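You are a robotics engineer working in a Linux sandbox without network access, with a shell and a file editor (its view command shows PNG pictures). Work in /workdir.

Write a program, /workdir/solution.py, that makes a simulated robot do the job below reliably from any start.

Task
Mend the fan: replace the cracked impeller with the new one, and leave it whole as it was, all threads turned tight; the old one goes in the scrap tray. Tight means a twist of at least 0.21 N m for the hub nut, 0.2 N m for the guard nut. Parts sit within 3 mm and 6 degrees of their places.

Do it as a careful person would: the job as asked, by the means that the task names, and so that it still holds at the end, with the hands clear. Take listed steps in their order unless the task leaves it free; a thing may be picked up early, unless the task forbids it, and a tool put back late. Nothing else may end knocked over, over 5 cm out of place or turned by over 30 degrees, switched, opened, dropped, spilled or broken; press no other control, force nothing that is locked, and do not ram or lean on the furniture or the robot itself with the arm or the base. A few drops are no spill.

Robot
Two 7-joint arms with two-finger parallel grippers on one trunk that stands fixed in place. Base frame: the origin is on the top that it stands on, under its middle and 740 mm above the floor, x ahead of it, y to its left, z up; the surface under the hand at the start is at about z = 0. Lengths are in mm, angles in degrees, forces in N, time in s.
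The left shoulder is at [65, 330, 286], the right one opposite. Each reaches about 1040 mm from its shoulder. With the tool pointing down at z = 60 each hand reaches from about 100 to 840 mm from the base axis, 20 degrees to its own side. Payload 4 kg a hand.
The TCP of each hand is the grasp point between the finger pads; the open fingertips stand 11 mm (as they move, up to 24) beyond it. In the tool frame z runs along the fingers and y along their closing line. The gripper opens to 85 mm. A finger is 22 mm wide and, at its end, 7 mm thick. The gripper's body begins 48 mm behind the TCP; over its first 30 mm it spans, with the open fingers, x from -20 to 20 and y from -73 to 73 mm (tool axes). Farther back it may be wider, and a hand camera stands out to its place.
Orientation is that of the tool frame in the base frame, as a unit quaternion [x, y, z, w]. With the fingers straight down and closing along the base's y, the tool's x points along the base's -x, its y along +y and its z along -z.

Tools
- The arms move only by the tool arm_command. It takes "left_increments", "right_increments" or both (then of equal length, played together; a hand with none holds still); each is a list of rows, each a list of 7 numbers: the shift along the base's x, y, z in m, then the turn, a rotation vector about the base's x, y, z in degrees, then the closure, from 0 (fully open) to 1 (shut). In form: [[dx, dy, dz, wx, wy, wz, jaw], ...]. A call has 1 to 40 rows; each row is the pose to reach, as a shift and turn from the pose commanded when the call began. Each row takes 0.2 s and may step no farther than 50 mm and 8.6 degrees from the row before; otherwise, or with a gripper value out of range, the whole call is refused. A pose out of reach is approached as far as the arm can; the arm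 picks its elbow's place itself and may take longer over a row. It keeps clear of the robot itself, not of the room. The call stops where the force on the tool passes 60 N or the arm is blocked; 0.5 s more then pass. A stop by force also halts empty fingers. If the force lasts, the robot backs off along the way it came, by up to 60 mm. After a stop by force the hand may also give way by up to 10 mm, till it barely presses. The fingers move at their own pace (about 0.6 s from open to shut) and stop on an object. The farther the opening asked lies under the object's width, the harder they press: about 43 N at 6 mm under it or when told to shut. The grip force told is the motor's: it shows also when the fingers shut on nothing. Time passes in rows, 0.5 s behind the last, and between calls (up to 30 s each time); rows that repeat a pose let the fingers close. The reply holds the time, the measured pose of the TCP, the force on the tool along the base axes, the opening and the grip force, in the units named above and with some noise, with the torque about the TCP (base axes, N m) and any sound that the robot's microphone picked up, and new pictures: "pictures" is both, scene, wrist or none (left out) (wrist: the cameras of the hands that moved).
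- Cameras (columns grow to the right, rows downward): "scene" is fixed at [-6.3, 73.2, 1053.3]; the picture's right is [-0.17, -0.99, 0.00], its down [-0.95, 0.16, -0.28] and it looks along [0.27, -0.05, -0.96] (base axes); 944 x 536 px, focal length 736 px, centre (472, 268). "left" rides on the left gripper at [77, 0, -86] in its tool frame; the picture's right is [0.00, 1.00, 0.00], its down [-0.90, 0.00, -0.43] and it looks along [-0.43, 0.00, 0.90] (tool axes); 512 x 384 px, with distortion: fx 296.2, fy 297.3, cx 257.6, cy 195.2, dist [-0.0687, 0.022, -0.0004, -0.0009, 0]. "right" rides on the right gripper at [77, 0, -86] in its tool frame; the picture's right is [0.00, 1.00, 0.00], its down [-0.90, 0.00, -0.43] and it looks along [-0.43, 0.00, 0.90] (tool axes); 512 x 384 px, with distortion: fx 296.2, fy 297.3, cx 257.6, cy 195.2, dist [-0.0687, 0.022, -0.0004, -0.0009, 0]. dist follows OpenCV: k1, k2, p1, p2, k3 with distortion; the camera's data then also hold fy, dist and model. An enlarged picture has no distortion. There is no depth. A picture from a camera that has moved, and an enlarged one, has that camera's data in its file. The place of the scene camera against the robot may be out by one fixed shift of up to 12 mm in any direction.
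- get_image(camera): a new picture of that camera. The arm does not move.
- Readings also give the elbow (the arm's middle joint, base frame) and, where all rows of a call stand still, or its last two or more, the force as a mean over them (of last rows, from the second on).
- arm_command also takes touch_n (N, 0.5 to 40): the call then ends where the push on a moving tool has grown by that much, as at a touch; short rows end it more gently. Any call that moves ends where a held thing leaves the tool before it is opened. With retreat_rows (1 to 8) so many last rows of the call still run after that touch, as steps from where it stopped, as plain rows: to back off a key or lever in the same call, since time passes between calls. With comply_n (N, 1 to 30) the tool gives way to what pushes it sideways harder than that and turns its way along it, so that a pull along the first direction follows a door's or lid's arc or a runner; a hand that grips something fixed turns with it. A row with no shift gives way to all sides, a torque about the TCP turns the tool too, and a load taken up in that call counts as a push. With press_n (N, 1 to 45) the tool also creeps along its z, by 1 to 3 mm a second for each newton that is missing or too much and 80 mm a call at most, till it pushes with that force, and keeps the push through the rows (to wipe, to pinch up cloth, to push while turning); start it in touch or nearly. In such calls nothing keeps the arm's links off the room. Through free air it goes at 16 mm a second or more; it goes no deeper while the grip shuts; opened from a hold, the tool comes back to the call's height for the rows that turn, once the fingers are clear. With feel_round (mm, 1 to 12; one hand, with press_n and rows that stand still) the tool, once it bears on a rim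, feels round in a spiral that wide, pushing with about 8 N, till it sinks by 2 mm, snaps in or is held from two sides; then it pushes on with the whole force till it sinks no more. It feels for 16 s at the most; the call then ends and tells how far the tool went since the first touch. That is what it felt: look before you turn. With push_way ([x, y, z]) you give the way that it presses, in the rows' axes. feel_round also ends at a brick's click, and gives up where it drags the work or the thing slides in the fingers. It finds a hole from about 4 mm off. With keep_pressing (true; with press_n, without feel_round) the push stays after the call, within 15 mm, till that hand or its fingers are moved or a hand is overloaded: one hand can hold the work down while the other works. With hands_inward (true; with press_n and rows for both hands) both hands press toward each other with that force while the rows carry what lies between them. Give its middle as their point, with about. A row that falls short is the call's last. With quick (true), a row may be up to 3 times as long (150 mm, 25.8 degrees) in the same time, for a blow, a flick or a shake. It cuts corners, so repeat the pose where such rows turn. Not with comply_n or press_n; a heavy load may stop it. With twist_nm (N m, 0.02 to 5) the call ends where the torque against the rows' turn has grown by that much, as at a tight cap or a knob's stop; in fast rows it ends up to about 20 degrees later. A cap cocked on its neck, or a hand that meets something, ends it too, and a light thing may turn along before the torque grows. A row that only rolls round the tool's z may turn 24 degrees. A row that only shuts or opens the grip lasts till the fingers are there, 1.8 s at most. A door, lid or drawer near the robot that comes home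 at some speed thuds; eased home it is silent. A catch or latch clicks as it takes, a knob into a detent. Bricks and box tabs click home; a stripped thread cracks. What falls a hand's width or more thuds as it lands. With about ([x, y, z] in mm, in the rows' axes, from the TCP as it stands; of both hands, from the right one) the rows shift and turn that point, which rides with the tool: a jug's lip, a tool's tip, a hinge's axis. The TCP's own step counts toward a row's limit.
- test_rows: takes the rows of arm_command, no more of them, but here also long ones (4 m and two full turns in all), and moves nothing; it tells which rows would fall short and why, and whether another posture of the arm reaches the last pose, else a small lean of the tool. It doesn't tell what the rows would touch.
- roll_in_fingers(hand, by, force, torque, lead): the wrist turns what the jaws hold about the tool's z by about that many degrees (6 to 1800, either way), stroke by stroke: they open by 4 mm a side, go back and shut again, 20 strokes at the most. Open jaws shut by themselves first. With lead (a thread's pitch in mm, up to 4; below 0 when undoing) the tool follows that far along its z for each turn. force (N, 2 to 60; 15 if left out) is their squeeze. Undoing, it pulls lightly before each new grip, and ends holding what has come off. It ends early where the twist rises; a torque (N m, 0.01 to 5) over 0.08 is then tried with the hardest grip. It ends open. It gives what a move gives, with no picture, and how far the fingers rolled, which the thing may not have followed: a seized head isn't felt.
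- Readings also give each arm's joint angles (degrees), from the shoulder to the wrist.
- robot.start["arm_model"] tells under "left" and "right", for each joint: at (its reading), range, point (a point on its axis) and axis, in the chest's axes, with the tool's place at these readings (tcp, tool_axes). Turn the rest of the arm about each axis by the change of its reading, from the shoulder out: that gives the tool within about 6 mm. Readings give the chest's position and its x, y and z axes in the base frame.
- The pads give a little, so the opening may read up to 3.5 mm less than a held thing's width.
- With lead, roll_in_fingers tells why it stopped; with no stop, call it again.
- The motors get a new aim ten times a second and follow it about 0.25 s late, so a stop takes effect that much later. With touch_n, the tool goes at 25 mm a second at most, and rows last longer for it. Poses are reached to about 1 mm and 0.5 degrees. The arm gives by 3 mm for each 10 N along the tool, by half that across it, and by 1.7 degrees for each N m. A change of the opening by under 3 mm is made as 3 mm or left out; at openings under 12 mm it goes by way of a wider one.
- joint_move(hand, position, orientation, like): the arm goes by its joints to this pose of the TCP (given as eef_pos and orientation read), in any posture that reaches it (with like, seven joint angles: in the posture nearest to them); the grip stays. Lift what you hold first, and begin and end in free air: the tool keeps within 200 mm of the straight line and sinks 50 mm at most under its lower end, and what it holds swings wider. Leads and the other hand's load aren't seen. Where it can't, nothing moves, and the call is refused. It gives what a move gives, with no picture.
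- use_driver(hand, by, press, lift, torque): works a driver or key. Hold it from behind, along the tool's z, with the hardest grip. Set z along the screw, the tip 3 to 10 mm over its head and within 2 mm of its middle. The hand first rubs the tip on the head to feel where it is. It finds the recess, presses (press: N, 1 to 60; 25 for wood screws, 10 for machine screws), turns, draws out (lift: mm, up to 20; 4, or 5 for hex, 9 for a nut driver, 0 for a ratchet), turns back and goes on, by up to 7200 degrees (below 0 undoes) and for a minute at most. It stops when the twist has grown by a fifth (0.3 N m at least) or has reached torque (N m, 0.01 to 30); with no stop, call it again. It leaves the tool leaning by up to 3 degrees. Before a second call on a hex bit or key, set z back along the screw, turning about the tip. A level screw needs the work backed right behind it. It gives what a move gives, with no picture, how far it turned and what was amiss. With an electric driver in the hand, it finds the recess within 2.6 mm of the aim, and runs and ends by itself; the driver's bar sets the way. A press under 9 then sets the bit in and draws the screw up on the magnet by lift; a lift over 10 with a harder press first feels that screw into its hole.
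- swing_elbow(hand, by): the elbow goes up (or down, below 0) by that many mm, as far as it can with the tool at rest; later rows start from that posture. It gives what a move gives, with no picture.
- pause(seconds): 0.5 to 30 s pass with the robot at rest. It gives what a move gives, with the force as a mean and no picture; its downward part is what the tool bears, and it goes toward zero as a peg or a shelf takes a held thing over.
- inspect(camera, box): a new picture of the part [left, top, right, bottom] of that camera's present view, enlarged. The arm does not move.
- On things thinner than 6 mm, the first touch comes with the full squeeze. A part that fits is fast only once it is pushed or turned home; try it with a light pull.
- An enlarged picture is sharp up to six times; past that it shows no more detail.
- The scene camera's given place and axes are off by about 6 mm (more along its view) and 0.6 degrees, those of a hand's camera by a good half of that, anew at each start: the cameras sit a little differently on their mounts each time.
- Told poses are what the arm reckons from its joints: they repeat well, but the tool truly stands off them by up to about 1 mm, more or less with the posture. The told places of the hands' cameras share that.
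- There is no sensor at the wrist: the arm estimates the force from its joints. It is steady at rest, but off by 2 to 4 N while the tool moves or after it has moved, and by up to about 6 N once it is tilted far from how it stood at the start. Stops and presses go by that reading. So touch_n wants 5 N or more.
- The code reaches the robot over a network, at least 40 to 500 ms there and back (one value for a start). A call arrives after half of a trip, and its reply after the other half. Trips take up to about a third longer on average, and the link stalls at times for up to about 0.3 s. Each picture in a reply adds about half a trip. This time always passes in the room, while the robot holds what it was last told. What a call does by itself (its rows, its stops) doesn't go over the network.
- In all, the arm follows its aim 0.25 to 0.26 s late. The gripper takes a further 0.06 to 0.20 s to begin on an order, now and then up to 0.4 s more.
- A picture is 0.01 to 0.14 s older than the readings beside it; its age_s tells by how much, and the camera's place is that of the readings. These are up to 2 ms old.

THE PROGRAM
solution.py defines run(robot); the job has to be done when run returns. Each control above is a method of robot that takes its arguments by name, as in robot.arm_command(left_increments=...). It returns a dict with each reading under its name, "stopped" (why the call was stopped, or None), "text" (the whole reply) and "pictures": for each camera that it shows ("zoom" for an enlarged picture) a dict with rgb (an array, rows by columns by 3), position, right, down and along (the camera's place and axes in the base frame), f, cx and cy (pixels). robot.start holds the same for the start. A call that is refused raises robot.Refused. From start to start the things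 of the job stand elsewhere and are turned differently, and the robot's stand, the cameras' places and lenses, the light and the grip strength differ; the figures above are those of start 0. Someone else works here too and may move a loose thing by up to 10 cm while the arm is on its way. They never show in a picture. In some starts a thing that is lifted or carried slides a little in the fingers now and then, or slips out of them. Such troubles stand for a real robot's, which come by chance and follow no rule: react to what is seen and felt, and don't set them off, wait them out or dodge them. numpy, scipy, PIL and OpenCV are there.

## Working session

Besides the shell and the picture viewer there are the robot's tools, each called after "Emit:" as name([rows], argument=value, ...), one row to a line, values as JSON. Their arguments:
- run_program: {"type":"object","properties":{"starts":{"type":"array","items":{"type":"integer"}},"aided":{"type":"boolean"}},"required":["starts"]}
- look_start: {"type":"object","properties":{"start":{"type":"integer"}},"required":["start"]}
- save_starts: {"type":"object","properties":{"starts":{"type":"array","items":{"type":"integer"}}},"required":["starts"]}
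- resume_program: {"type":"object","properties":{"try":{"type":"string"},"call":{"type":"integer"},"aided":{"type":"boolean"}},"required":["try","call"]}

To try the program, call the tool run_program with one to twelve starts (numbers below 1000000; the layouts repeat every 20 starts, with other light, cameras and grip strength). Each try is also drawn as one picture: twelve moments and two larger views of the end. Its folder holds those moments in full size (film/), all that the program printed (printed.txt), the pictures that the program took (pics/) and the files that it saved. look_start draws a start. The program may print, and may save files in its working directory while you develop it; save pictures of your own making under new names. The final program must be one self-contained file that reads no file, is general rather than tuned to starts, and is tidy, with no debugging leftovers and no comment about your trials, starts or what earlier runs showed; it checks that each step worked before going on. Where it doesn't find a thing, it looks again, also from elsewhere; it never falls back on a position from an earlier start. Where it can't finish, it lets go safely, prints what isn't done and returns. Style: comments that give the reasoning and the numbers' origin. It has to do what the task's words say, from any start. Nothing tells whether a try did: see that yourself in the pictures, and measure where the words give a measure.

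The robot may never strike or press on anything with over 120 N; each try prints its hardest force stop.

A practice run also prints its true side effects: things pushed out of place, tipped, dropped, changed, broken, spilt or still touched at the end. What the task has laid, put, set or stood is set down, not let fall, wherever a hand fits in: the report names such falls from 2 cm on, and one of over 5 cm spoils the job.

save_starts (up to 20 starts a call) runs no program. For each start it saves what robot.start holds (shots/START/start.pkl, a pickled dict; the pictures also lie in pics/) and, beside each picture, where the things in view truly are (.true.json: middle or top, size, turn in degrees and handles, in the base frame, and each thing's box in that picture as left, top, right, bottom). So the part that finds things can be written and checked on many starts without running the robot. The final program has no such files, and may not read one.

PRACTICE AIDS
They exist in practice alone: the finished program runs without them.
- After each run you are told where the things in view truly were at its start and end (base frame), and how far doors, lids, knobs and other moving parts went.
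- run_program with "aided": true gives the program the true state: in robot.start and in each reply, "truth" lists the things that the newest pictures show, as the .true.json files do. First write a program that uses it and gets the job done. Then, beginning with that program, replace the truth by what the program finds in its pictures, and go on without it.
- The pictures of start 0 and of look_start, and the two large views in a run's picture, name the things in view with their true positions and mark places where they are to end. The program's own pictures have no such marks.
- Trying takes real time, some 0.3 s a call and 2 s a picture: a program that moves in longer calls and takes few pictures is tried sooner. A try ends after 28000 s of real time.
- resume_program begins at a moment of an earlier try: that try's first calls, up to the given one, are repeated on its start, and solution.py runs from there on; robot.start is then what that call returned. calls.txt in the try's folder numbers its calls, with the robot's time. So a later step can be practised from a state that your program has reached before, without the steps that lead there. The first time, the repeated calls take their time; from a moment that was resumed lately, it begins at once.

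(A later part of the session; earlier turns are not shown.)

```bash
cd /workdir; cat src/40_bench.py src/45_grip.py
```

```text
# ---------------------------------------------------------------- the bench

TALL = 280      # whatever is neither bare bench nor a known thing counts as tall as the standing leaflet


class Bench:
    """What stands round the fan: where parts can be laid down, and where the hand can pass."""

    def __init__(self, studs, hand):
        self.studs, self.hand = studs, hand
        self.fan, self.fan_turn = at(np.mean(studs, 0), 0), heading(studs[1] - studs[0])
        plug = PLUG[0] * direction(self.fan_turn) + PLUG[1] * direction(self.fan_turn + 90)
        self.plug = self.fan + np.sign(plug[0]) * plug
        self.patch = Patch(self.fan, 700, 5.0)
        self.bare = np.zeros(self.patch.points.shape[:2], bool)
        self.tray, self.tray_turn = None, 0.0
        self.parts = []
        self.taken = []         # spots where laying a part down has failed
        self.room = self.tint = None

    def note_bare(self, view):
        """Mark what has the bench's colour, which is the commonest one round the fan."""
        patch = self.patch
        px = view.project(patch.points)
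        # The open fingers fill the picture's lower corners.
        seen = view.sees(patch.points, 3) & ((px[..., 1] < 235) | (np.abs(px[..., 0] - view.centre[0]) < 90))
        red, yellow = tints(view, patch)
        sample = seen & (patch.distance(self.fan) < 500) & (yellow > 0.1)
        if sample.any():
            usual = self.tint = np.median([red[sample], yellow[sample]], 1)
            self.bare |= seen & (np.abs(red - usual[0]) < 0.2) & (yellow > 0.4 * usual[1]) & (yellow < usual[1] + 0.35)

    def close_survey(self):
        """`room` is each cell's distance from the nearest unknown thing. Fringes of known things, the
        fan's cable and specks under 20 mm (grain, stains) don't count."""
        points = self.patch.points
        unknown = (~self.bare & (self.gap(points) > 15)
                   & (outside_box(points, self.fan, self.fan_turn, *PLATE_HALF) > 40))
        unknown = ndimage.binary_opening(unknown | ndimage.binary_closing(unknown, iterations=2), np.ones((4, 4)))
        self.room = ndimage.distance_transform_edt(~unknown) * self.patch.step
        # Walls may stand right at the bench's back and sides.
        inner = points[self.room > 100][:, :2]
        self.hand.bounds = np.array([(-np.inf, inner[:, 1].min() - 100), inner.max(0) + 100])

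    def solids(self, points, without=None, from_inside=False):
        """Each known thing as upright blocks on the bench: the points' level distance from it, and its
        top. The shroud's thin wall counts as solid on its far side, so that no point gets through it."""
        radius = apart(points, self.fan)
        if from_inside:
            yield SHROUD_RADII[0] - radius, GUARD_Z
            yield radius - MOTOR_RADIUS, MOTOR_TOP
            yield radius - 5, SHAFT_TIP
            yield outside_box(points, self.fan, self.fan_turn, PLATE_HALF[0], 12), PLATE_Z      # the motor's strut
        else:
            yield radius - SHROUD_RADII[1], GUARD_Z
            yield outside_box(points, self.fan, self.fan_turn, *PLATE_HALF), PLATE_Z
            yield outside_box(points, self.fan, self.fan_turn, 137, 13), 5                      # the screw tabs
            yield apart(points, self.plug) - 14, 12
        for stud in self.studs:
            yield apart(points, stud) - 10, STUD_TIP
        tray = outside_box(points, self.tray, self.tray_turn, TRAY_HALF, TRAY_HALF)
        yield tray, TRAY_FLOOR
        yield np.abs(tray + 2) - 3, TRAY_RIM
        for spot in self.taken:
            yield apart(points, spot) - 15, 0
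        for part in self.parts:
            if part is not without and part.state not in (State.ASTRAY, State.BURIED):
                kind, distance = part.kind, apart(points, part.middle)
                base = part.middle[2] - kind.height / 2 + kind.span * np.hypot(*part.axis[:2])
                yield distance - kind.width / 2, base + kind.height
                yield distance - min(kind.span, GUARD.radius), base + kind.tips - 2
                yield outside_box(points, part.middle, part.turn, kind.span, 14), base + kind.tips - 2

    def gap(self, points, without=None):
        """The level distance from the nearest known thing."""
        return np.min([distance for distance, _ in self.solids(points, without)], 0)

    def highest_along(self, way, radius, without):
        points = np.column_stack([way, np.zeros(len(way))])
        return max([top for distance, top in self.solids(points, without) if distance.min() < radius], default=0)

    def crowding(self, part, shell, place, rotation):
        """A cost of the hand's pose at a part: small where it lacks a margin, which grows from 1 mm at
        the fingertips to 12 mm at the body, and large where it would touch something."""
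        points = place + rotation.apply(shell)
        blocks = [*self.solids(points, part, apart(place, self.fan) < SHROUD_RADII[0]),
                  # The map overstates unknown things by the bench that they hide, so it only warns.
                  (0.3 * self.patch.read(self.room, points, 0), TALL)]
        clear = np.min([np.maximum(distance, points[:, 2] - top) for distance, top in blocks], 0)
        lack = np.maximum(np.clip((shell[:, 2].max() - shell[:, 2]) / 8, 1, 12) - clear, 0)
        return 3 * lack.max() + 100 * lack.mean() + 100 * max(-clear.min(), 0)

    def free_spots(self, part, near):
        """Places where the part can be laid down, the roomy and close ones first."""
        points = self.patch.points[::4, ::4].reshape(-1, 3)
        reach, room, need = apart(points, self.hand.shoulder), self.patch.read(self.room, points, 0), part.kind.span + 10
        # The open fingers want 45 mm beside low things, the gripper's body 80 mm beside tall ones.
        spare = np.min([room - max(need + 5, HAND_RADIUS), reach - WRIST_RANGE[0] - 10, WRIST_RANGE[1] - 50 - reach,
                        *[distance - max(need, 45 if top < 50 else 80) for distance, top in self.solids(points, part)]], 0)
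        cost = apart(points, near) + 6 * np.maximum(25 - spare, 0) + 1000 * (spare < 0)
        fits = (np.minimum(room, self.gap(points, part)) > need) & (reach < WRIST_RANGE[1] + 200)
        return [points[index] for index in np.argsort(cost) if fits[index]]

    def route(self, start, end, radius):
        """The shortest way with one corner that keeps `radius` from unknown things and stays out of
        the ring round the arm's base, or as much of both as its two ends allow."""
        corners = np.vstack([[(start + end) / 2], self.patch.points[::4, ::4].reshape(-1, 3)])[:, None, :2]
        shares = np.linspace(0, 1, 20)[:, None]
        ways = np.concatenate([start[:2] + shares * (corners - start[:2]), corners + shares * (end[:2] - corners)], 1)
        cost = np.linalg.norm(np.diff(ways, axis=1), axis=-1).sum(1)
        for lack in (radius - self.patch.read(self.room, ways, 0),
                     WRIST_RANGE[0] - np.linalg.norm(ways - self.hand.shoulder[:2], axis=-1)):
            cost += 30 * np.maximum(lack.max(1) - max(0, lack[0, 0], lack[0, -1]), 0)
        return ways[np.argmin(np.round(cost))]


# ---------------------------------------------------------------- choosing a grip

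PLAY = 14       # the fingers go round a part this much wider than it
# The leans at which a small part may be let go. From up to 58 degrees a nut tips back onto its foot.
RESTS = (0, -30, 30, -90, 90, 180)

# place, yaw, tilt: the hand's pose; width: what it will hold; end_tilt: its tilt to set the part down.
Grip = namedtuple("Grip", "place yaw tilt width end_tilt")


def grip_place(part, rotation, shift=0.0):
    """The TCP's place with the part `shift` mm off the pads' middle, and how far the fingertips then
    pass the middle of what they hold. That is as far as the lower corner of the 22 mm wide tips allows."""
    kind = part.kind
    across, _, along = rotation.as_matrix().T
    if kind.small:
        middle, normal = part.middle, UP
        room = kind.height / 2 * abs(part.axis[2]) + kind.radius * np.hypot(*part.axis[:2]) - kind.tips
    else:
        room, normal = (kind.height - kind.tips) / 2, part.axis
        middle = part.foot + (kind.height - room) * normal
    depth = min((room - 11 * abs(across @ normal) - shift * across @ normal) / max(-along @ normal, 0.3), 6)
    return middle - shift * across + (depth - tip_reach(kind.width)) * along, depth


def grips_for(part, hand):
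    """All ways to take a part, each with a cost. The closing line is always level. Tilting the hand
    about it stands up a part that leans or lies on its side, or lays one that is upside down on its
    side, so the largest cost is for the quarter turns that are still to be made afterwards."""
    kind = part.kind
    tilts = [0.0] if kind.tight and part.on_pin else np.arange(TILT_RANGE[0], TILT_RANGE[1] + 1, 2.5)
    for twist, tilt in product(range(-170, 171, 10), tilts):
        yaw = hand.yaw_for(part.foot, twist)
        lean = np.degrees(np.arctan2(part.axis @ direction(yaw), part.axis[2]))
        skew = np.degrees(np.arcsin(min(abs(part.axis @ direction(yaw + 90)), 1)))      # the jaws pull this straight
        if kind.small and skew > 60:
            width, skew, ends = kind.height, 90 - skew, [(90, 0.0)]
        else:
            width, ends = kind.width, [(rest, tilt + wrap(rest - lean)) for rest in (RESTS if kind.small else [0])]
        ends = [(round(abs(rest) / 90), end) for rest, end in ends if TILT_RANGE[0] - 2 < end < TILT_RANGE[1] + 2]
        if skew > 30 or not ends:
            continue
        quarters, end_tilt = min(ends, key=lambda end: (end[0], max(abs(end[1]), 30)))
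        cost = (300 * quarters + 3 * skew + 40 * (tilt != 0) + 0.02 * (tilt ** 2 + end_tilt ** 2)
                + 0.05 * abs(twist) + max(abs(twist) - 120, 0)
                + 80 * sum(abs(wrap(yaw - missed)) < 15 for missed in part.missed))
        if kind is GUARD:       # with the closing line along the lugs, the camera sees them both
            cost += 0.3 * abs(wrap(yaw + 90 - part.turn, 180))
        rotation = attitude(yaw, tilt)
        for shift in (0,) if len(tilts) == 1 else (0, -6, 6):
            place, depth = grip_place(part, rotation, shift)
            yield cost + abs(shift) - 4 * depth - 20 * min(depth, 0), Grip(place, yaw, tilt, width, end_tilt)


def choose_grip(part, hand, bench, goal=None):
    """The grip of least cost that is in reach, clear of other things and, if possible, reaches the goal."""
    best, least = None, np.inf
    shells = {width: hand_shell(width + PLAY) for width in (part.kind.width, part.kind.height)}
    for cost, grip in sorted(grips_for(part, hand), key=lambda option: option[0]):
        if cost >= least:
            break
        if hand.reaches(grip.place, hand.twist_for(grip.place, grip.yaw), grip.tilt):
            cost += bench.crowding(part, shells[grip.width], grip.place, attitude(grip.yaw, grip.tilt))
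            cost += 0 if goal is None or hand.reaches(goal, 0, grip.end_tilt) else 150
            if cost < least:
                best, least = grip, cost
    if best is None:
        raise Stuck(f"no grip reaches the {part.name} and can set it upright")
    return best


class Hold:
    """How a part sits in the fingers."""

    def __init__(self, part, hand, grip):
        self.part, self.hand, self.grip = part, hand, grip
        # The jaws have pulled the part into their middle and square to the pads.
        to_tool = attitude(hand.yaw, hand.tilt).inv()
        self.axis = unit(to_tool.apply(part.axis) * ([1, 0, 1] if grip.width == part.kind.width else [0, 1, 0]))
        self.foot = to_tool.apply(part.middle - hand.position) * [1, 0, 1] - part.kind.height / 2 * self.axis
        self.turn = part.turn - hand.yaw

    def carry(self):
        """Bring the part's pose up to date with the hand's, and return its foot."""
        part, hand = self.part, self.hand
        part.foot = hand.position + hand.rotation.apply(self.foot)
        part.axis, part.turn = attitude(hand.yaw, hand.tilt).apply(self.axis), hand.yaw + self.turn
        return part.foot

    def note(self):
        """The part's place is known better than the hold: take it over."""
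        part, hand = self.part, self.hand
        self.foot, self.turn = hand.rotation.inv().apply(part.foot - hand.position), part.turn - hand.yaw

    def hand_pose(self, spot, yaw):
        """The TCP's place at which the part rests on a spot, and the part's axis there."""
        kind, rotation = self.part.kind, attitude(yaw, self.grip.end_tilt)
        axis = rotation.apply(self.axis)
        middle = spot + (kind.height * abs(axis[2]) + kind.width * np.hypot(*axis[:2])) / 2 * UP
        return middle - rotation.apply(self.foot) - kind.height / 2 * axis, axis

    def best_yaw(self, bench, spot, yaws=None):
        """The hand's yaw for bringing the part down on a spot, or None if none has room and reach."""
        hand, shell, tilt = self.hand, hand_shell(self.grip.width + PLAY), self.grip.end_tilt
        best, least = None, 45
        for yaw in hand.yaw_for(spot, np.arange(-120, 121, 20)) if yaws is None else yaws:
            place, _ = self.hand_pose(spot, yaw)
            twist = hand.twist_for(place, yaw)
            if abs(twist) < 130 and hand.reaches(place, twist, tilt):
                cost = 0.05 * abs(twist) + bench.crowding(self.part, shell, place, attitude(yaw, tilt))
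                if cost < least:
                    best, least = yaw, cost
        return best
```

```bash
cd /workdir; cat src/50_job.py
```

```text
# ---------------------------------------------------------------- the job

HIGH = 410      # a height of the TCP from which a move by the joints stays over all tall things
HOVER = 55      # from this far over a grip, the fingers hide nothing of the part
STROKE = 150    # the wrist turns a nut this far to each side of twist 0; the last joint ends at 175
STEP_LIMIT = 70     # the plain job takes 12 steps, and a mishap adds up to 6


class Job:
    def __init__(self, robot):
        self.robot = robot
        self.hands = [Hand(robot, side) for side in ("right", "left")]
        self.hand = self.bench = self.hold = self.old = self.new = None
        self.parts = []
        self.blades = 0.0       # the heading of the old impeller's blades in the fan

    # ---- survey

    def scene(self):
        return View(self.robot.get_image(camera="scene")["pictures"]["scene"])

    def park(self, hand):
        """High up beside the arm's own base, on its outer side."""
        hand.move(at(hand.aim, HIGH))
        place = at(hand.shoulder + 320 * direction(-70 * hand.mirror), HIGH + 30)
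        if not (hand.swing(place, 120 * hand.mirror, 0) or hand.glide([place], hand.twist, 0)):
            raise Stuck(f"the {hand.side} arm can't stand aside")

    def look_down(self, xy, toward=None, picture=True):
        """A picture straight down on a place, or as near to it as the arm gets, its top `toward` a heading."""
        hand = self.hand
        yaw = hand.yaw_for(xy, 0) if toward is None else toward + 180
        place = at(xy, HIGH) - at(attitude(yaw, CAMERA_TILT).apply(hand.camera_place), 0)
        low, high = (hand.shoulder[0] + 100, hand.bounds[0, 1] + WALL_GAP), hand.bounds[1] - WALL_GAP
        most = 135
        for _ in range(60):
            place[:2] = np.clip(place[:2], low, high)
            twist, outward = float(np.clip(hand.twist_for(place, yaw), -most, most)), direction(heading(place - hand.shoulder))
            arm = hand.posture(place, twist, CAMERA_TILT)
            if arm.upper < -LEAN_BACK or apart(place, hand.shoulder) < WRIST_RANGE[0]:
                place += 10 * outward
            elif arm.bend > WRIST_BEND and abs(twist) > 60:
                most = 0.95 * abs(twist)
            elif arm.length > WRIST_RANGE[1]:
                place -= 20 * outward
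        if hand.aim[2] < HIGH - 10:
            hand.move(at(hand.aim, HIGH))
        if hand.opening < FULL_OPENING:
            hand.set_opening(FULL_OPENING)
        if not hand.swing(place, twist, CAMERA_TILT):
            hand.glide([place], twist, CAMERA_TILT)
        return hand.look() if picture else None

    def find_fan(self):
        """The guard's first, rough fit: in the start's pictures, else from above, by each hand in turn."""
        middle = np.array([350.0, 0.0, GUARD_Z + GUARD.face])

        def views():
            for camera in ("scene", "right", "left"):
                yield View(self.robot.start["pictures"][camera])
            for self.hand in self.hands:
                for angle in (45, 0):
                    yield self.look_down(self.hand.shoulder + 380 * direction(angle * self.hand.mirror), 0)
                    yield self.scene()

        for view in views():
            for fit in find_guard(view, middle, 850):
                return fit
        raise Stuck("the fan isn't to be seen")

    def measure_studs(self, guard):
        """Find the studs to a fraction of a millimetre. The camera sits some mm off its told place; as
        the hand turns, that error turns with it while the nuts stay, so both come out of one fit."""
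        hand, top = self.hand, GUARD_NUT_Z + GUARD_NUT.face
        nuts = np.array([at(guard.middle + side * STUD_RADIUS * direction(guard.turn), top) for side in (-1, 1)])
        sightings = []

        def misfit(values):
            """In units of what is to be expected: 0.2 mm a sighting; 4 mm and 0.35 degrees for the mount."""
            errors = [values[:3] / 4, values[3:6] / 0.35]
            for picture, pixel, index in sightings:
                view, point = View(picture, values[:6]), at(values[6 + 2 * index:], top)
                errors.append((view.project(point) - pixel) * view.pixel_size(point) / 0.2)
            return np.concatenate(errors)

        def sight(index):
            view = hand.look_closely(nuts[index], 36)
            for fit in find_round(view, GUARD_NUT, nuts[index], 24)[:1]:
                nuts[index] = (nuts[index] + fit.middle) / 2
                sightings.append((view.picture, view.project(fit.middle), index))

        # From over the middle both nuts show at once, which tells how the camera is turned.
        hand.glide([at(guard.middle, HIGH)], wrap(hand.twist_for(guard.middle, guard.turn - 90), 180), 0)
        hand.move(at(guard.middle, 225))
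        sight(0)
        sight(1)
        for index, twists in ((1, (-100, 0, 100)), (0, (100, 0, -100))):
            hand.glide([at(nuts[index], 180)], twists[0], 0)
            for twist in twists:
                hand.roll(twist - hand.twist)
                sight(index)
        if min(sum(index == i for *_, index in sightings) for i in (0, 1)) < 2:
            raise Stuck("the guard's nuts aren't to be seen")
        values = least_squares(misfit, [0] * 6 + [*nuts[:, :2].flat], loss="soft_l1", f_scale=2).x
        hand.mount = values[:6]
        return [at(values[6:], GUARD_NUT_Z), at(values[8:], GUARD_NUT_Z)]

    def survey(self):
        """Find the fan, the tray, the new impeller and the bare bench between them."""
        guard = self.find_fan()
        ends = [at(guard.middle + side * STUD_RADIUS * direction(guard.turn), 130) for side in (-1, 1)]
        able = [hand for hand in self.hands if all(hand.reaches(p) for p in (*ends, at(guard.middle, 80)))]
        if not able:
            raise Stuck("neither arm reaches all of the fan")
        self.hand = able[0]
        self.park(next(hand for hand in self.hands if hand is not self.hand))
        guard = (find_guard(self.look_down(guard.middle), guard.middle, 60) or [guard])[0]
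        bench = self.bench = Bench(self.measure_studs(guard), self.hand)

        # The tray and the new impeller lie to the fan's two sides. Each view shows 350 mm toward its top.
        views = [self.look_down(bench.fan + [30, side, 0], toward) for side, toward in ((-300, -90), (90, -90), (180, 90))]
        for view in views:
            bench.note_bare(view)
        scenes = [self.scene(), View(self.robot.start["pictures"]["scene"])]

        def first_place(name, spot, full):
            """The hand's camera is the more exact one; failing that, half of the thing is enough."""
            for some, share in ((views, 0.8), (views + scenes, 0.45)):
                score, *place = max((spot(view, bench.fan, 550) for view in some), key=lambda item: item[0])
                if score > share * full:
                    return place
            raise Stuck(f"the {name} isn't to be seen")

        foot, = first_place("new impeller", spot_new_impeller, 0.6)     # the blades cover 60 % of their disc
        bench.tray, bench.tray_turn = first_place("scrap tray", spot_tray, 1.0)

        # From the top of the stack down.
        self.parts = bench.parts = [
            *[Part("guard nut", GUARD_NUT, stud, STUD_TIP) for stud in bench.studs],
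            Part("guard", GUARD, at(bench.fan, GUARD_Z), STUD_TIP, bench.fan_turn),
            Part("hub nut", HUB_NUT, at(bench.fan, HUB_NUT_Z), SHAFT_TIP),
            Part("collar", COLLAR, at(bench.fan, COLLAR_Z), SHAFT_TIP),
            Part("cracked impeller", OLD_IMPELLER, at(bench.fan, IMPELLER_Z), SHAFT_TIP),
            Part("new impeller", NEW_IMPELLER, at(bench.fan, IMPELLER_Z), SHAFT_TIP)]
        self.old, self.new = self.parts[-2:]
        self.new.foot, self.new.state = foot, State.LAID
        bench.close_survey()

    # ---- keeping track of things

    def close_view(self, part, within):
        hand, kind = self.hand, part.kind
        return hand.look() if kind is GUARD else hand.look_closely(part.face, kind.width / 2 + within + 4)

    def sight(self, part, within, view=None):
        """Look for an upright part close to where it should be, and note its place. Returns whether it is there."""
        view, kind = view or self.close_view(part, within), part.kind
        for fit in find(view, kind, part.face, within)[:1]:
            face = fit.middle
            # Its size tells its distance, but only to 1 %. The camera looks aslant, so a part that
            # truly is at another height also appears shifted.
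            if abs(fit.scale - 1) > 0.012 and apart(face, part.face) > 1:
                face = view.origin + (face - view.origin) / fit.scale
            part.foot = face - kind.face * UP
            if kind is GUARD:
                part.turn += wrap(fit.turn - part.turn, 180)
            return True
        return False

    def likely_places(self, part, near):
        """The three places that look most like the part from above, within 400 mm of where it last was."""
        hand, kind = self.hand, part.kind
        top = self.look_down(near)
        views = [top] if kind is GUARD else hand.look_in_tiles()
        # It may lie on the bench, on the impeller or on top of the fan.
        guesses = [(score - apart(place, part.foot) / 2500, place) for view, z in product(views, (12, 62, 108))
                   for score, place in guess_places(view, kind, z)
                   if score > 0.5 and apart(place, part.foot) < 400 and hand.wall_gap(place) > 0]
        # The other guard nut is like this one, and the plug is like one that lies on its side.
        passed = [other.middle for other in self.parts if other.kind is kind and other is not part]
        passed += [self.bench.plug] if kind is GUARD_NUT else []
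        places = []
        for _, place in sorted(guesses, key=lambda guess: -guess[0]):
            if all(apart(top.at_height(place, other[2]), other) > 15 for other in passed + places):
                places.append(place)
        return top, places[:3]

    def locate(self, part, top, place):
        """Look at a likely place from above and from four sides: (score, foot, axis). The camera keeps
        its attitude, so that the error of its axes is the same in all views and doesn't upset the height."""
        hand, kind = self.hand, part.kind
        outward = heading(place - hand.shoulder)
        views = []
        for shift in [np.zeros(3)] + [140 * direction(outward + angle) for angle in (0, 90, 180, 270)]:
            self.look_down(place + shift, outward, picture=False)
            views.append(hand.look_closely(place, kind.radius + 45))
        score, foot, axis = fit_pose(top, views, kind, place)
        if kind.small and not has_hue(views, kind, foot + kind.height / 2 * axis, self.bench.tint):
            score = 0
        return score, foot, axis

    def search(self, part):
        """Find a part that isn't where it was, however it lies."""
        bench, kind = self.bench, part.kind
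        covered = kind in (HUB_NUT, COLLAR) and State.FITTED in (self.old.state, self.new.state)
        # A part in full view scores 0.9, the guard with its thin wires 0.75, and clutter two thirds of that.
        full = 0.75 if kind is GUARD else 0.9
        shifts = [(0, 0), bench.fan[:2] - part.foot[:2]]
        if not covered or apart(part.foot, bench.fan) > 150:
            shifts += [(-200, 0), (0, -200), (200, 0), (0, 200)]
        best = (0, None, None)
        for shift in shifts:
            top, places = self.likely_places(part, at(part.foot[:2] + shift, 0))
            for place in places:
                best = max(best, self.locate(part, top, place), key=lambda fit: fit[0])
                if best[0] > 0.92 * full:
                    break
            if best[0] > 0.85 * full:
                break
        score, foot, axis = best
        if score < 0.72 * full:
            if not covered:
                raise Stuck(f"the {part.name} isn't to be found")
            part.state = State.BURIED
            return
        middle = foot + kind.height / 2 * axis
        # Which end is the top shows only from close by; till then, take it to be much as it was.
        axis = -axis if axis @ (part.axis + UP / 2) < 0 else axis
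        # A small part's outline hardly changes with the first 14 degrees of lean.
        part.axis = np.sign(axis[2]) * UP if abs(axis[2]) > np.cos(np.radians(14 if kind.small else 5)) else axis
        part.foot, part.state = middle - kind.height / 2 * part.axis, State.FOUND
        if part.upright and part.foot[2] < 7 and bench.gap(part.foot, part) > kind.span + 3:
            part.foot[2], part.state = 0, State.LAID
        elif covered and apart(middle, bench.fan) < SHROUD_RADII[0] and middle[2] < IMPELLER_Z + 8:
            part.state = State.BURIED

    def find_tray(self):
        bench = self.bench
        for shift in ((0, 0), (-120, 0), (0, 150), (120, 0)):
            score, middle, turn = spot_tray(self.look_down(at(bench.tray[:2] + shift, 0)), bench.tray, 200)
            if score > 0.5:
                bench.tray, bench.tray_turn = middle, turn
                return
        raise Stuck("the scrap tray isn't to be found")

    # ---- moving about

    def travel(self, place, yaw, tilt):
        """Up, across and down to a pose, 20 mm over all that is known and round all that isn't.
        On the way across, the tool is as upright as the reach allows, so that the wrist doesn't sweep wide."""
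        hand, bench, hold = self.hand, self.bench, self.hold
        twist = hand.twist_for(place, yaw)
        leaving, arriving = hand.least_tilt(hand.aim, hand.twist, hand.tilt), hand.least_tilt(place, twist, tilt)
        part, span, hang = None, 0, tip_reach(0) + 4
        if hold:
            part, span = hold.part, hold.part.kind.span
            lean = min(np.abs(np.array([hand.tilt, leaving, arriving]) - hold.grip.end_tilt).max(), 90)
            hang = max(hang, np.linalg.norm(hold.foot) + span * np.sin(np.radians(lean)))
        elif hand.aim[2] > HIGH - 10:
            # Up there the upper arm stands nearly upright, and rows would leave the elbow behind.
            if hand.posture(at(place, HIGH), twist, arriving).length < WRIST_RANGE[1]:
                hand.swing(at(place, HIGH), twist, arriving)
            leaving = hand.tilt
        radius = max(span + 10, HAND_RADIUS)
        way = bench.route(hand.aim, place, radius + 10 + 1.5 * max(abs(leaving), abs(arriving)))
        level = max(max(bench.highest_along(way, radius, part), TRAY_RIM) + 20 + hang, place[2])
        nearest = apart(way, hand.shoulder).min()
        if nearest < WRIST_RANGE[0]:        # close to its base the arm has room to fold only higher up
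            level = max(level, hand.shoulder[2] - HAND_LENGTH + np.sqrt(WRIST_RANGE[0] ** 2 - nearest ** 2))

        if hand.aim[2] < level - 1:
            hand.move(at(hand.aim, level))
            if hand.position[2] < level - 15:
                raise Mishap("the hand doesn't rise")
        if abs(leaving - hand.tilt) > 10:
            hand.glide([hand.aim], hand.twist, leaving)
        over = at(place, level)
        hand.glide([at(way[len(way) // 2], (hand.aim[2] + level) / 2), over], twist, arriving)
        # Rows let the elbow drift sideways, and may run the wrist into the end of a joint.
        drifted = abs(hand.read("joint angles")[2]) > 20 + abs(twist) / 4
        if not hand.is_at(over, twist, arriving) or (drifted and (not hold or abs(tilt) > 10)):
            over = over + 30 * UP
            hand.move(hand.aim + 30 * UP)
            hand.swing(over, twist, arriving)
        if arriving != tilt:
            hand.glide([hand.aim], twist, tilt)
        if not hand.is_at(over, twist, tilt) or (over[2] > place[2] and not hand.move(place)):
            raise Mishap("the hand doesn't get there")

    # ---- gripping and setting down

    def grip(self, part, goal=None):
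        """Look, go down round the part, shut the fingers, and undo it if it is on its thread.
        Returns whether it is held; if not, its state tells what was found instead."""
        hand, kind, fallen = self.hand, part.kind, part.state is State.FOUND
        if len(part.missed) >= 8:
            raise Stuck(f"the {part.name} can't be gripped")
        grip, expected = choose_grip(part, hand, self.bench, goal), part.foot
        part.missed.append(grip.yaw)
        # A fallen part may lie in a tight place, so feel the way from higher up.
        self.travel(grip.place + (120 if fallen else HOVER) * UP, grip.yaw, grip.tilt)
        hand.set_opening(grip.width + PLAY)
        if fallen:
            hand.lower(grip.place[2] + HOVER)

        view = self.close_view(part, 15)
        if (kind.small or part is self.new) and part.state is not State.FITTED and shows_underside(view, part):
            part.foot, part.axis, part.state = part.face, -part.axis, State.FOUND
            part.missed.pop()
            return False
        seen = part.upright and self.sight(part, 15, view)
        if not seen and part.state is State.LAID and len(part.missed) < 3:
            part.state = State.ASTRAY
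            return False
        if seen and part in (self.old, self.new):
            part.turn = blade_turn(hand.look(), part.foot)

        place = grip.place + part.foot - expected
        hand.settle(at(place, hand.aim[2] if fallen else place[2] + 25))
        # A height that is seen only from afar may be 10 mm out, so then the fingertips go on till they touch.
        rough = fallen and not seen
        early = hand.lower(place[2] - 10 * rough) - place[2]
        if early < 6.5:     # on top of the collar, the lowest part, they would be 8 mm early
            if part.on_pin and not rough:
                hand.settle(place)
            elif rough:
                hand.move(hand.aim + 2 * UP)
                part.foot = part.foot + min(early + 2, 0) * UP
            if hand.shut_on(grip.width):
                self.hold, part.missed = Hold(part, hand, grip), []
                if kind.tight and part.on_pin:
                    self.unscrew()
                return True
            hand.set_opening(grip.width + PLAY)
        if part.state is not State.FITTED:
            part.state = State.ASTRAY
        return False

    def check_hold(self):
        """A part may slide in the fingers, so see how it sits now. Returns whether it shows, upright."""
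        self.hold.carry()
        seen = self.hold.part.upright and self.sight(self.hold.part, 10)
        if seen:
            self.hold.note()
        return seen

    def let_go(self, state, spot=None):
        """Open the fingers from a part that rests on a spot, and rise."""
        hand, hold, part = self.hand, self.hold, self.hold.part
        hold.carry()
        if state is not State.ASTRAY:
            part.foot, part.axis = at(part.foot, spot[2]), UP
        part.state, self.hold = state, None
        hand.set_opening(hold.grip.width + PLAY)
        hand.move(hand.aim + HOVER * UP)

    def let_be(self):
        """After a mishap: lower what is still held till it bears, and leave it to be looked for."""
        if self.hold:
            with suppress(Mishap):
                if self.hand.held_width:
                    self.hand.lower(0)
            with suppress(Mishap):
                self.let_go(State.ASTRAY)

    def bring_down(self, spot, yaw):
        """Lower the held part onto a spot till it bears. Returns how far over the spot that is."""
        place, _ = self.hold.hand_pose(spot, yaw)
        self.travel(place + (TRAY_RIM + 12) * UP, yaw, self.hold.grip.end_tilt)
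        return self.hand.lower(place[2] - 10) - place[2]

    def lay_aside(self):
        bench, hold, part = self.bench, self.hold, self.hold.part
        # No loose thing is under 10 mm high. A fallen part is held less exactly, and tilted fingertips may touch first.
        slack = 15 if part.state is State.FOUND else 7
        for _ in range(4):
            options = ((spot, hold.best_yaw(bench, spot)) for spot in bench.free_spots(part, hold.carry()))
            spot, yaw = next((option for option in options if option[1] is not None), (None, None))
            if spot is None:
                break
            bench.taken.append(spot)
            early = self.bring_down(spot, yaw)
            if early < slack:
                bench.taken.pop()
                return self.let_go(State.LAID if hold.hand_pose(spot, yaw)[1][2] > 0.5 else State.ASTRAY, spot)
            # Something lies there, or the part has slid in the fingers: then it bears as early elsewhere.
            slack = early + 3
        raise Stuck(f"there is no room on the bench for the {part.name}")

    def slip_on(self, yaw):
        """Slide the held part down its pin, or pins, till it bears. Returns whether it went on."""
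        hand, hold, part = self.hand, self.hold, self.hold.part
        over, turn = at(part.seat, part.tip + 4), yaw + hold.turn
        self.travel(hold.hand_pose(over + 10 * UP, yaw)[0], yaw, hold.grip.end_tilt)
        if not self.check_hold():
            return False
        hand.roll(wrap(turn - hold.turn - hand.yaw))
        # The countersink takes up an error of about 1 mm. Beyond that, try places round about.
        for radius, angle in [(0, 0), *product((1.3, 2.6), range(0, 360, 60))]:
            if radius and not angle:
                self.check_hold()
            above = hold.hand_pose(over + radius * direction(angle), hand.yaw)[0]
            hand.settle(above)
            hand.lower(hold.hand_pose(part.seat, hand.yaw)[0][2] - 6)
            if hold.carry()[2] < part.tip - 3:
                return True
            hand.move(above)
        return False

    # ---- threads

    def stroke(self, way, pull):
        """Turn the held nut to the end of the wrist's stroke, undoing for `way` 1, with the aim rising
        `pull` mm more than the thread. Returns how much of that the hand followed: under 0.6 mm while
        the nut runs on its thread, and over 1.5 mm if it is off or the pads slide on it."""
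        hand, nut = self.hand, self.hold.part
        angle = way * STROKE - hand.twist
        lead, start = PITCH * angle / 360, hand.position[2]
        hand.roll(angle, lead + pull, self.hold.foot)
        nut.foot[2] = max(nut.foot[2] + lead, nut.seat[2])
        return hand.position[2] - start - lead

    def regrip(self, twist):
        hand, nut = self.hand, self.hold.part
        place, _ = grip_place(nut, attitude(0, 0))
        if hand.held_width:
            hand.set_opening(nut.kind.width + 10)
        hand.roll(twist - hand.twist, place[2] - hand.aim[2])
        hand.settle(place)
        self.hold.note()
        if not hand.shut_on(nut.kind.width):
            raise Mishap("the nut has fallen off")

    def comes_off(self):
        """A light pull: 2.5 mm of aim make 8 N."""
        start = self.hand.position[2]
        self.hand.move(at(self.hand.aim, max(start, self.hand.aim[2]) + 2.5))
        return self.hand.position[2] - start > 1.1

    def unscrew(self):
        for _ in range(14):     # the threads are 8 strokes long
            if self.stroke(1, 2.5) > 1.2 and self.comes_off():
                return
            self.regrip(-STROKE)
        raise Stuck(f"the {self.hold.part.name} doesn't come off")

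    def is_tight(self):
        """Turn the nut on in short strokes that end where the twist passes the task's. The reading
        scatters by 0.1 N m, so that is added, and it has to happen three times. Each stroke meets the
        knurls at another angle, as they add to the twist or take from it."""
        hand, stops = self.hand, 0
        for twist in range(0, 40, 5):
            self.regrip(twist)
            stops += not hand.roll(-40, twist_nm=self.hold.part.kind.tight + 0.1)
            if stops == 3:
                return True
        return False

    def screw_on(self):
        """Start the held nut on its thread and run it down till the pads slide on it, which at the full
        grip takes about twice the twist that the task asks. Returns whether it took the thread."""
        hand, nut = self.hand, self.hold.part
        for _ in range(4):
            self.stroke(-1, -1.5)
            nut.foot, start = at(nut.seat, self.hold.carry()[2]), hand.position[2]
            if not self.comes_off():
                break
            hand.roll(STROKE - hand.twist, about=self.hold.foot)
            hand.lower(start - 3)
        else:
            return False
        slid = 0
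        for _ in range(16):
            self.regrip(STROKE)
            down = nut.foot[2] <= nut.seat[2]
            slid += self.stroke(-1, 2.5) > 1.0 or down
            # The sliding pads still take it on by a few degrees a stroke.
            if slid >= 3 and self.is_tight():
                return True
        print(f"The {nut.name} isn't tight: its twist stays under {nut.kind.tight} N m.")
        return True

    # ---- the steps

    def take_off(self, part):
        if self.grip(part):
            self.lay_aside()

    def scrap(self):
        bench, old = self.bench, self.old
        self.find_tray()
        fitted = old.state is State.FITTED
        if not self.grip(old, bench.tray + 45 * UP):
            return
        if fitted:
            self.blades = old.turn
        yaw = self.hold.best_yaw(bench, bench.tray)
        # If the tray was moved meanwhile, the blades come down on its rim.
        if yaw is None or self.bring_down(bench.tray, yaw) > 10:
            return self.lay_aside()
        self.let_go(State.SCRAPPED, bench.tray)
        seen = self.sight(old, 15)
        self.find_tray()
        # The tray is 20 mm wider than the blades to each side, and its place is known to 8 mm.
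        if not seen or outside_box(old.foot, bench.tray, bench.tray_turn, 28, 28) > 0:
            old.state = State.ASTRAY

    def put_on(self, part):
        if not self.grip(part):
            return
        hold, kind, yaws = self.hold, part.kind, None
        if kind is GUARD:
            yaws = self.bench.fan_turn - hold.turn + np.array([0, 180])
        elif part is self.new:      # the blades stand as the old ones did
            yaws = self.blades - hold.turn + np.arange(0, 360, BLADE_PITCH)
        yaw = None if kind.tight and hold.grip.end_tilt else hold.best_yaw(self.bench, part.seat, yaws)
        # A part that could only be taken awkwardly is taken again from a better place.
        if yaw is None or not self.slip_on(yaw) or (kind.tight and not self.screw_on()):
            return self.lay_aside()
        self.let_go(State.FITTED, part.seat)
        part.foot = part.seat.copy()
        if not self.sight(part, 8) or np.linalg.norm(part.foot - part.seat) > 3:
            part.state = State.ASTRAY
        elif part is self.new:      # it turns freely, and may have done so as the fingers left it
            error = wrap(self.blades - blade_turn(self.hand.look(), part.foot), BLADE_PITCH)
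            if abs(error) > 2.5 and self.grip(part):
                self.hand.roll(error, about=self.hold.foot)
                self.let_go(State.FITTED, part.seat)

    def pick_up(self, part):
        """Take a fallen part to open bench. If a small one was missed, what hems it in goes first."""
        close = [other for other in self.parts if other.state is State.LAID
                 and apart(other.foot, part.middle) < other.kind.span + part.kind.span + 8]
        self.take_off(close[0] if close and part.missed and part.kind.small else part)

    def step(self):
        """Do what is due next. Returns whether anything was."""
        astray, found, buried, fitted, laid = ([part for part in self.parts if part.state is state] for state in (
            State.ASTRAY, State.FOUND, State.BURIED, State.FITTED, State.LAID))
        # The stack comes down to get at the old impeller, or at what has fallen under the new one.
        in_the_way = [part for part in fitted if part is not self.old] if buried or self.old in fitted else []
        if astray:
            self.search(astray[0])
        elif found:
            self.pick_up(found[0])
        elif in_the_way:
            self.take_off(in_the_way[0])
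        elif self.old.state is not State.SCRAPPED:
            self.scrap()
        elif buried:
            self.search(buried[0])
        elif laid:
            self.put_on(laid[-1])
        else:
            return False
        return True

    def mend(self):
        self.survey()
        for _ in range(STEP_LIMIT):
            try:
                if not self.step():
                    return
            except Mishap:
                if self.hand.held_width:
                    with suppress(Mishap):
                        self.lay_aside()
                self.let_be()
        raise Stuck("too much went wrong")

    def stand_clear(self):
        if self.hand:
            with suppress(Mishap, self.robot.Refused):
                self.let_be()
                self.hand.move(at(self.hand.aim, max(self.hand.aim[2], 300)))


def run(robot):
    job = Job(robot)
    try:
        job.mend()
    except (Stuck, robot.Refused) as reason:
        print(f"The fan isn't mended: {reason}.")
        for part in job.parts:
            print(f"The {part.name} is {part.state.value}.")
    job.stand_clear()
```

```bash
cd /workdir; cat dev/elbow.py; python3 dev/elbow.py 017 200; echo ------; python3 dev/elbow.py 013 220; echo -----; python3 dev/elbow.py 016 160; cat dev/tail.py; cat dev/lh.sh dev/lg.sh dev/sum.sh
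```

```text
import re,glob,sys,numpy as np
for f in sorted(glob.glob(f'/workdir/runs/{sys.argv[1]}*/log.txt')):
    L=open(f).read(); m=re.search(r'== measure_studs .*-> \[\[(.*?)\], \[(.*?)\]\]',L)
    if not m: continue
    yf=np.mean([float(m[i].split()[1]) for i in (1,2)]); R=[]
    for m in re.finditer(r'#(\d+) (\S+) t.* q\[(.*?)\]',L):
        if 'park' in m[2]: continue
        q=np.radians(np.array(m[3].split(),float)); R.append((round(-335+421*np.sin(q[1])*np.sin(q[0])-yf+640),m[1],'/'.join(m[2].split('/')[-2:]),m[3].split()[2]))
    R.sort()
    if R[0][0]<int(sys.argv[2]): print(f.split('/')[-2],round(yf),*R[0],'n<150:',sum(r[0]<150 for r in R))
017_start24 81 146 338 look_down/swing 20 n<150: 1
017_start26 -20 76 865 look_down/move -81 n<150: 9
017_start27 30 193 804 travel/glide -4 n<150: 0
017_start28 -70 199 3 look_down/move 66 n<150: 0
017_start30 -20 130 1576 lower/move -28 n<150: 11
017_start31 -70 76 342 travel/glide -46 n<150: 10
017_start40 80 107 507 lower/move -13 n<150: 9
------
013_start0 80 69 377 look_down/glide 6 n<150: 6
013_start11 -70 211 477 look_down/swing 8 n<150: 0
013_start18 30 114 451 look_down/swing 12 n<150: 1
013_start2 -20 210 835 lower/move 0 n<150: 0
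013_start3 -21 214 455 lower/move 7 n<150: 0
-----
016_start12 -121 69 554 lower/move -56 n<150: 9
016_start14 -120 100 122 lower/move -27 n<150: 2
016_start16 -120 63 414 lower/move -29 n<150: 6
016_start19 -20 75 786 lower/move -17 n<150: 26
016_start20 80 76 576 lower/move -14 n<150: 29
016_start4 80 148 388 look_down/swing 19 n<150: 1
016_start6 -20 74 257 lower/move -19 n<150: 28
016_start7 30 153 669 lower/move 0 n<150: 0


# ======== DEV LOGGING ========
import builtins as _b, pickle as _pk, traceback as _tb, time as _time
def LOG(*a):
    with open('log.txt','a') as f: _b.print(*a,file=f)
np.set_printoptions(precision=2,suppress=True,linewidth=200)
class _R:
    def __init__(s,r): s._r=r; s.start=r.start; s.Refused=r.Refused; s.n=0; s.side='right'
    def __getattr__(s,name):
        fn=getattr(s._r,name)
        def call(**kw):
            try: l=fn(**kw)
            except s.Refused as e:
                LOG('REFUSED',name,e); raise
            s.n+=1
            if name in('get_image','inspect'):
                for k,p in l['pictures'].items():
                    p['id']=s.n
                    d=dict(p); d['rgb']=cv2.imencode('.png',np.asarray(p['rgb'],np.uint8))[1]; _pk.dump(d,open(f'v{s.n:04d}.pkl','wb'))
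                LOG(f'#{s.n} {name} {kw}')
                for t in l.get('truth',[]):
                    if any(w in t['name'] for w in('nut','collar','impeller','guard','tray')):
                        k=(t['name'],tuple(t['centre']),t['yaw'],t['tilt'])
                        if k not in _seen: _seen.add(k); LOG('   TRUE',*k)
                return l
            side=kw.get('hand') or ('left' if 'left_increments' in kw else 'right'); g=lambda k:l[side+'_'+k]
            e=(Rot.from_quat(g('orientation'))*Rot.from_quat([0,1,0,0]).inv()).as_euler('xyz',degrees=True)
            extra=[x for x in l['text'].split('\n') if not x.startswith(('left','right','chest','clock','stopped'))]
            f=lambda v:' '.join(str(x) for x in v)
            who='/'.join(x.name for x in _tb.extract_stack()[-7:-1] if x.name not in('play','follow','w','run','_run','<lambda>'))
            LOG(f"#{s.n} {who} t{l['clock']} p[{f(g('eef_pos'))}] e[{f(np.round(e,2))}] F[{f(g('ft_force'))}] Tz {g('ft_torque')[2]} w{g('width')} g{g('finger_force')} q[{f(int(x) for x in g('joint angles'))}]",('STOP '+l['stopped'][:200]) if l['stopped'] else '',('EXTRA '+str(extra)) if extra else '')
            return l
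        return call
_seen=set()
def _short(x):
    if isinstance(x,View): return f"v{x.picture.get('id')}"
    if isinstance(x,Part): return f'{x.name}<{x.state.name} {x.foot.round(1)}{"" if x.upright else x.axis}>'
    if isinstance(x,Kind): return f'K{x.height}'
    if isinstance(x,Fit): return f'Fit({x.middle} t{x.turn:.2f} s{x.scale:.3f} sh{x.share:.2f})'
    if isinstance(x,(list,tuple)): return '['+', '.join(_short(y) for y in x)+']'
    if isinstance(x,float): return f'{x:.2f}'
    if type(x).__name__ in('Job','Hand','Bench','Hold'): return ''
    if isinstance(x,np.ndarray) and x.ndim==2: return str(x[len(x)//2])
    return str(x)[:160]
def _trace(owner,name,enter=False):
    get=(lambda:owner[name]) if isinstance(owner,dict) else (lambda:getattr(owner,name))
    try: fn=get()
    except (KeyError,AttributeError): return
    def w(*a,**k):
        if enter: LOG('>>',name,_short(a))
        try: r=fn(*a,**k)
        except Exception as e:
            LOG('  !!',name,type(e).__name__,e); raise
        if not enter or r is not None: LOG('  ==',name,_short(a),'->',_short(r))
        return r
    if isinstance(owner,dict): owner[name]=w
    else: setattr(owner,name,w)
for _n in('find_round','find_guard','blade_turn','spot_tray','spot_new_impeller','fit_pose','shows_underside','choose_grip'): _trace(globals(),_n)
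_trace(Bench,'route')
for _n in list(vars(Job)):
    if callable(vars(Job)[_n]) and not _n.startswith('__') and not isinstance(vars(Job)[_n],staticmethod) and _n not in('close_view','step','regrip'): _trace(Job,_n,True)
_run=run
def run(robot):
    try: _run(_R(robot))
    except Exception: LOG(_tb.format_exc()); raise
#!/bin/bash
# lh.sh run from to : the gist
/workdir/dev/lg.sh $1 $2 $3 260 | grep -E "TRUE|choose_grip|== likely|== locate|>> (take_off|put_on|scrap|let_go|bring_down|search)|shut_on|STOP|== bring|DROP|!! (take|put|scrap|search)|REFUSED|== shows.*True|== sight.*False" | sed -E 's/ F\[[^]]*\] Tz [^ ]+//; s/ q\[[^]]*\]//; s/([0-9])\.[0-9]+([] ])/\1\2/g; s/([0-9])\. /\1 /g; s/\[, [a-z ]+<[^>]*>,? ?//; s/choose_grip .* -> /grip /; s/stopped in row [0-9]+ \(right hand\): //; s/ +/ /g' | cut -c1-${4:-125}
#!/bin/bash
# lg.sh run from to : compact log between call numbers
awk -v a=$2 -v b=$3 '/^#/{n=substr($1,2)+0} n>=a&&n<=b' /workdir/runs/$1/log.txt | sed -E 's#^(\#[0-9]+) ([a-z_<>]+/)*([a-z_]+/[a-z_]+) #\1 \3 #; s/ +/ /g; s/EXTRA \[.(hardest|stops so).*//' | cut -c1-${4:-200}
#!/bin/bash
# sum.sh RUNPREFIX : the steps of each try
for f in /workdir/runs/$1*/log.txt; do echo "== $f"; grep -E "^>> (take_off|put_on|scrap|search)|!! (take_off|put_on|scrap|search)|== is_tight|== (slip_on|screw_on|grip).*False|REFUSED|^DROP|leant|Error|AUDIT" $f | sed -E 's/\[, /[/; s/  == is_tight \[\] -> //; s/^#([0-9]+).*EXTRA \[.([^'"'"']*).*/#\1 \2/; s/>> (take_off|put_on) \[([a-z ]+)<(FITTED|LAID).*/\1:\2/; s/take_off:/-/; s/put_on:/+/; s/  == (slip_on|screw_on|grip).*/\1=NO/; s/  !! [a-z_]+ /!/; s/([0-9]{2})\.[0-9]?/\1/g; s/ +/ /g' | cut -c1-90 | tr '\n' '|'; echo; done
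```

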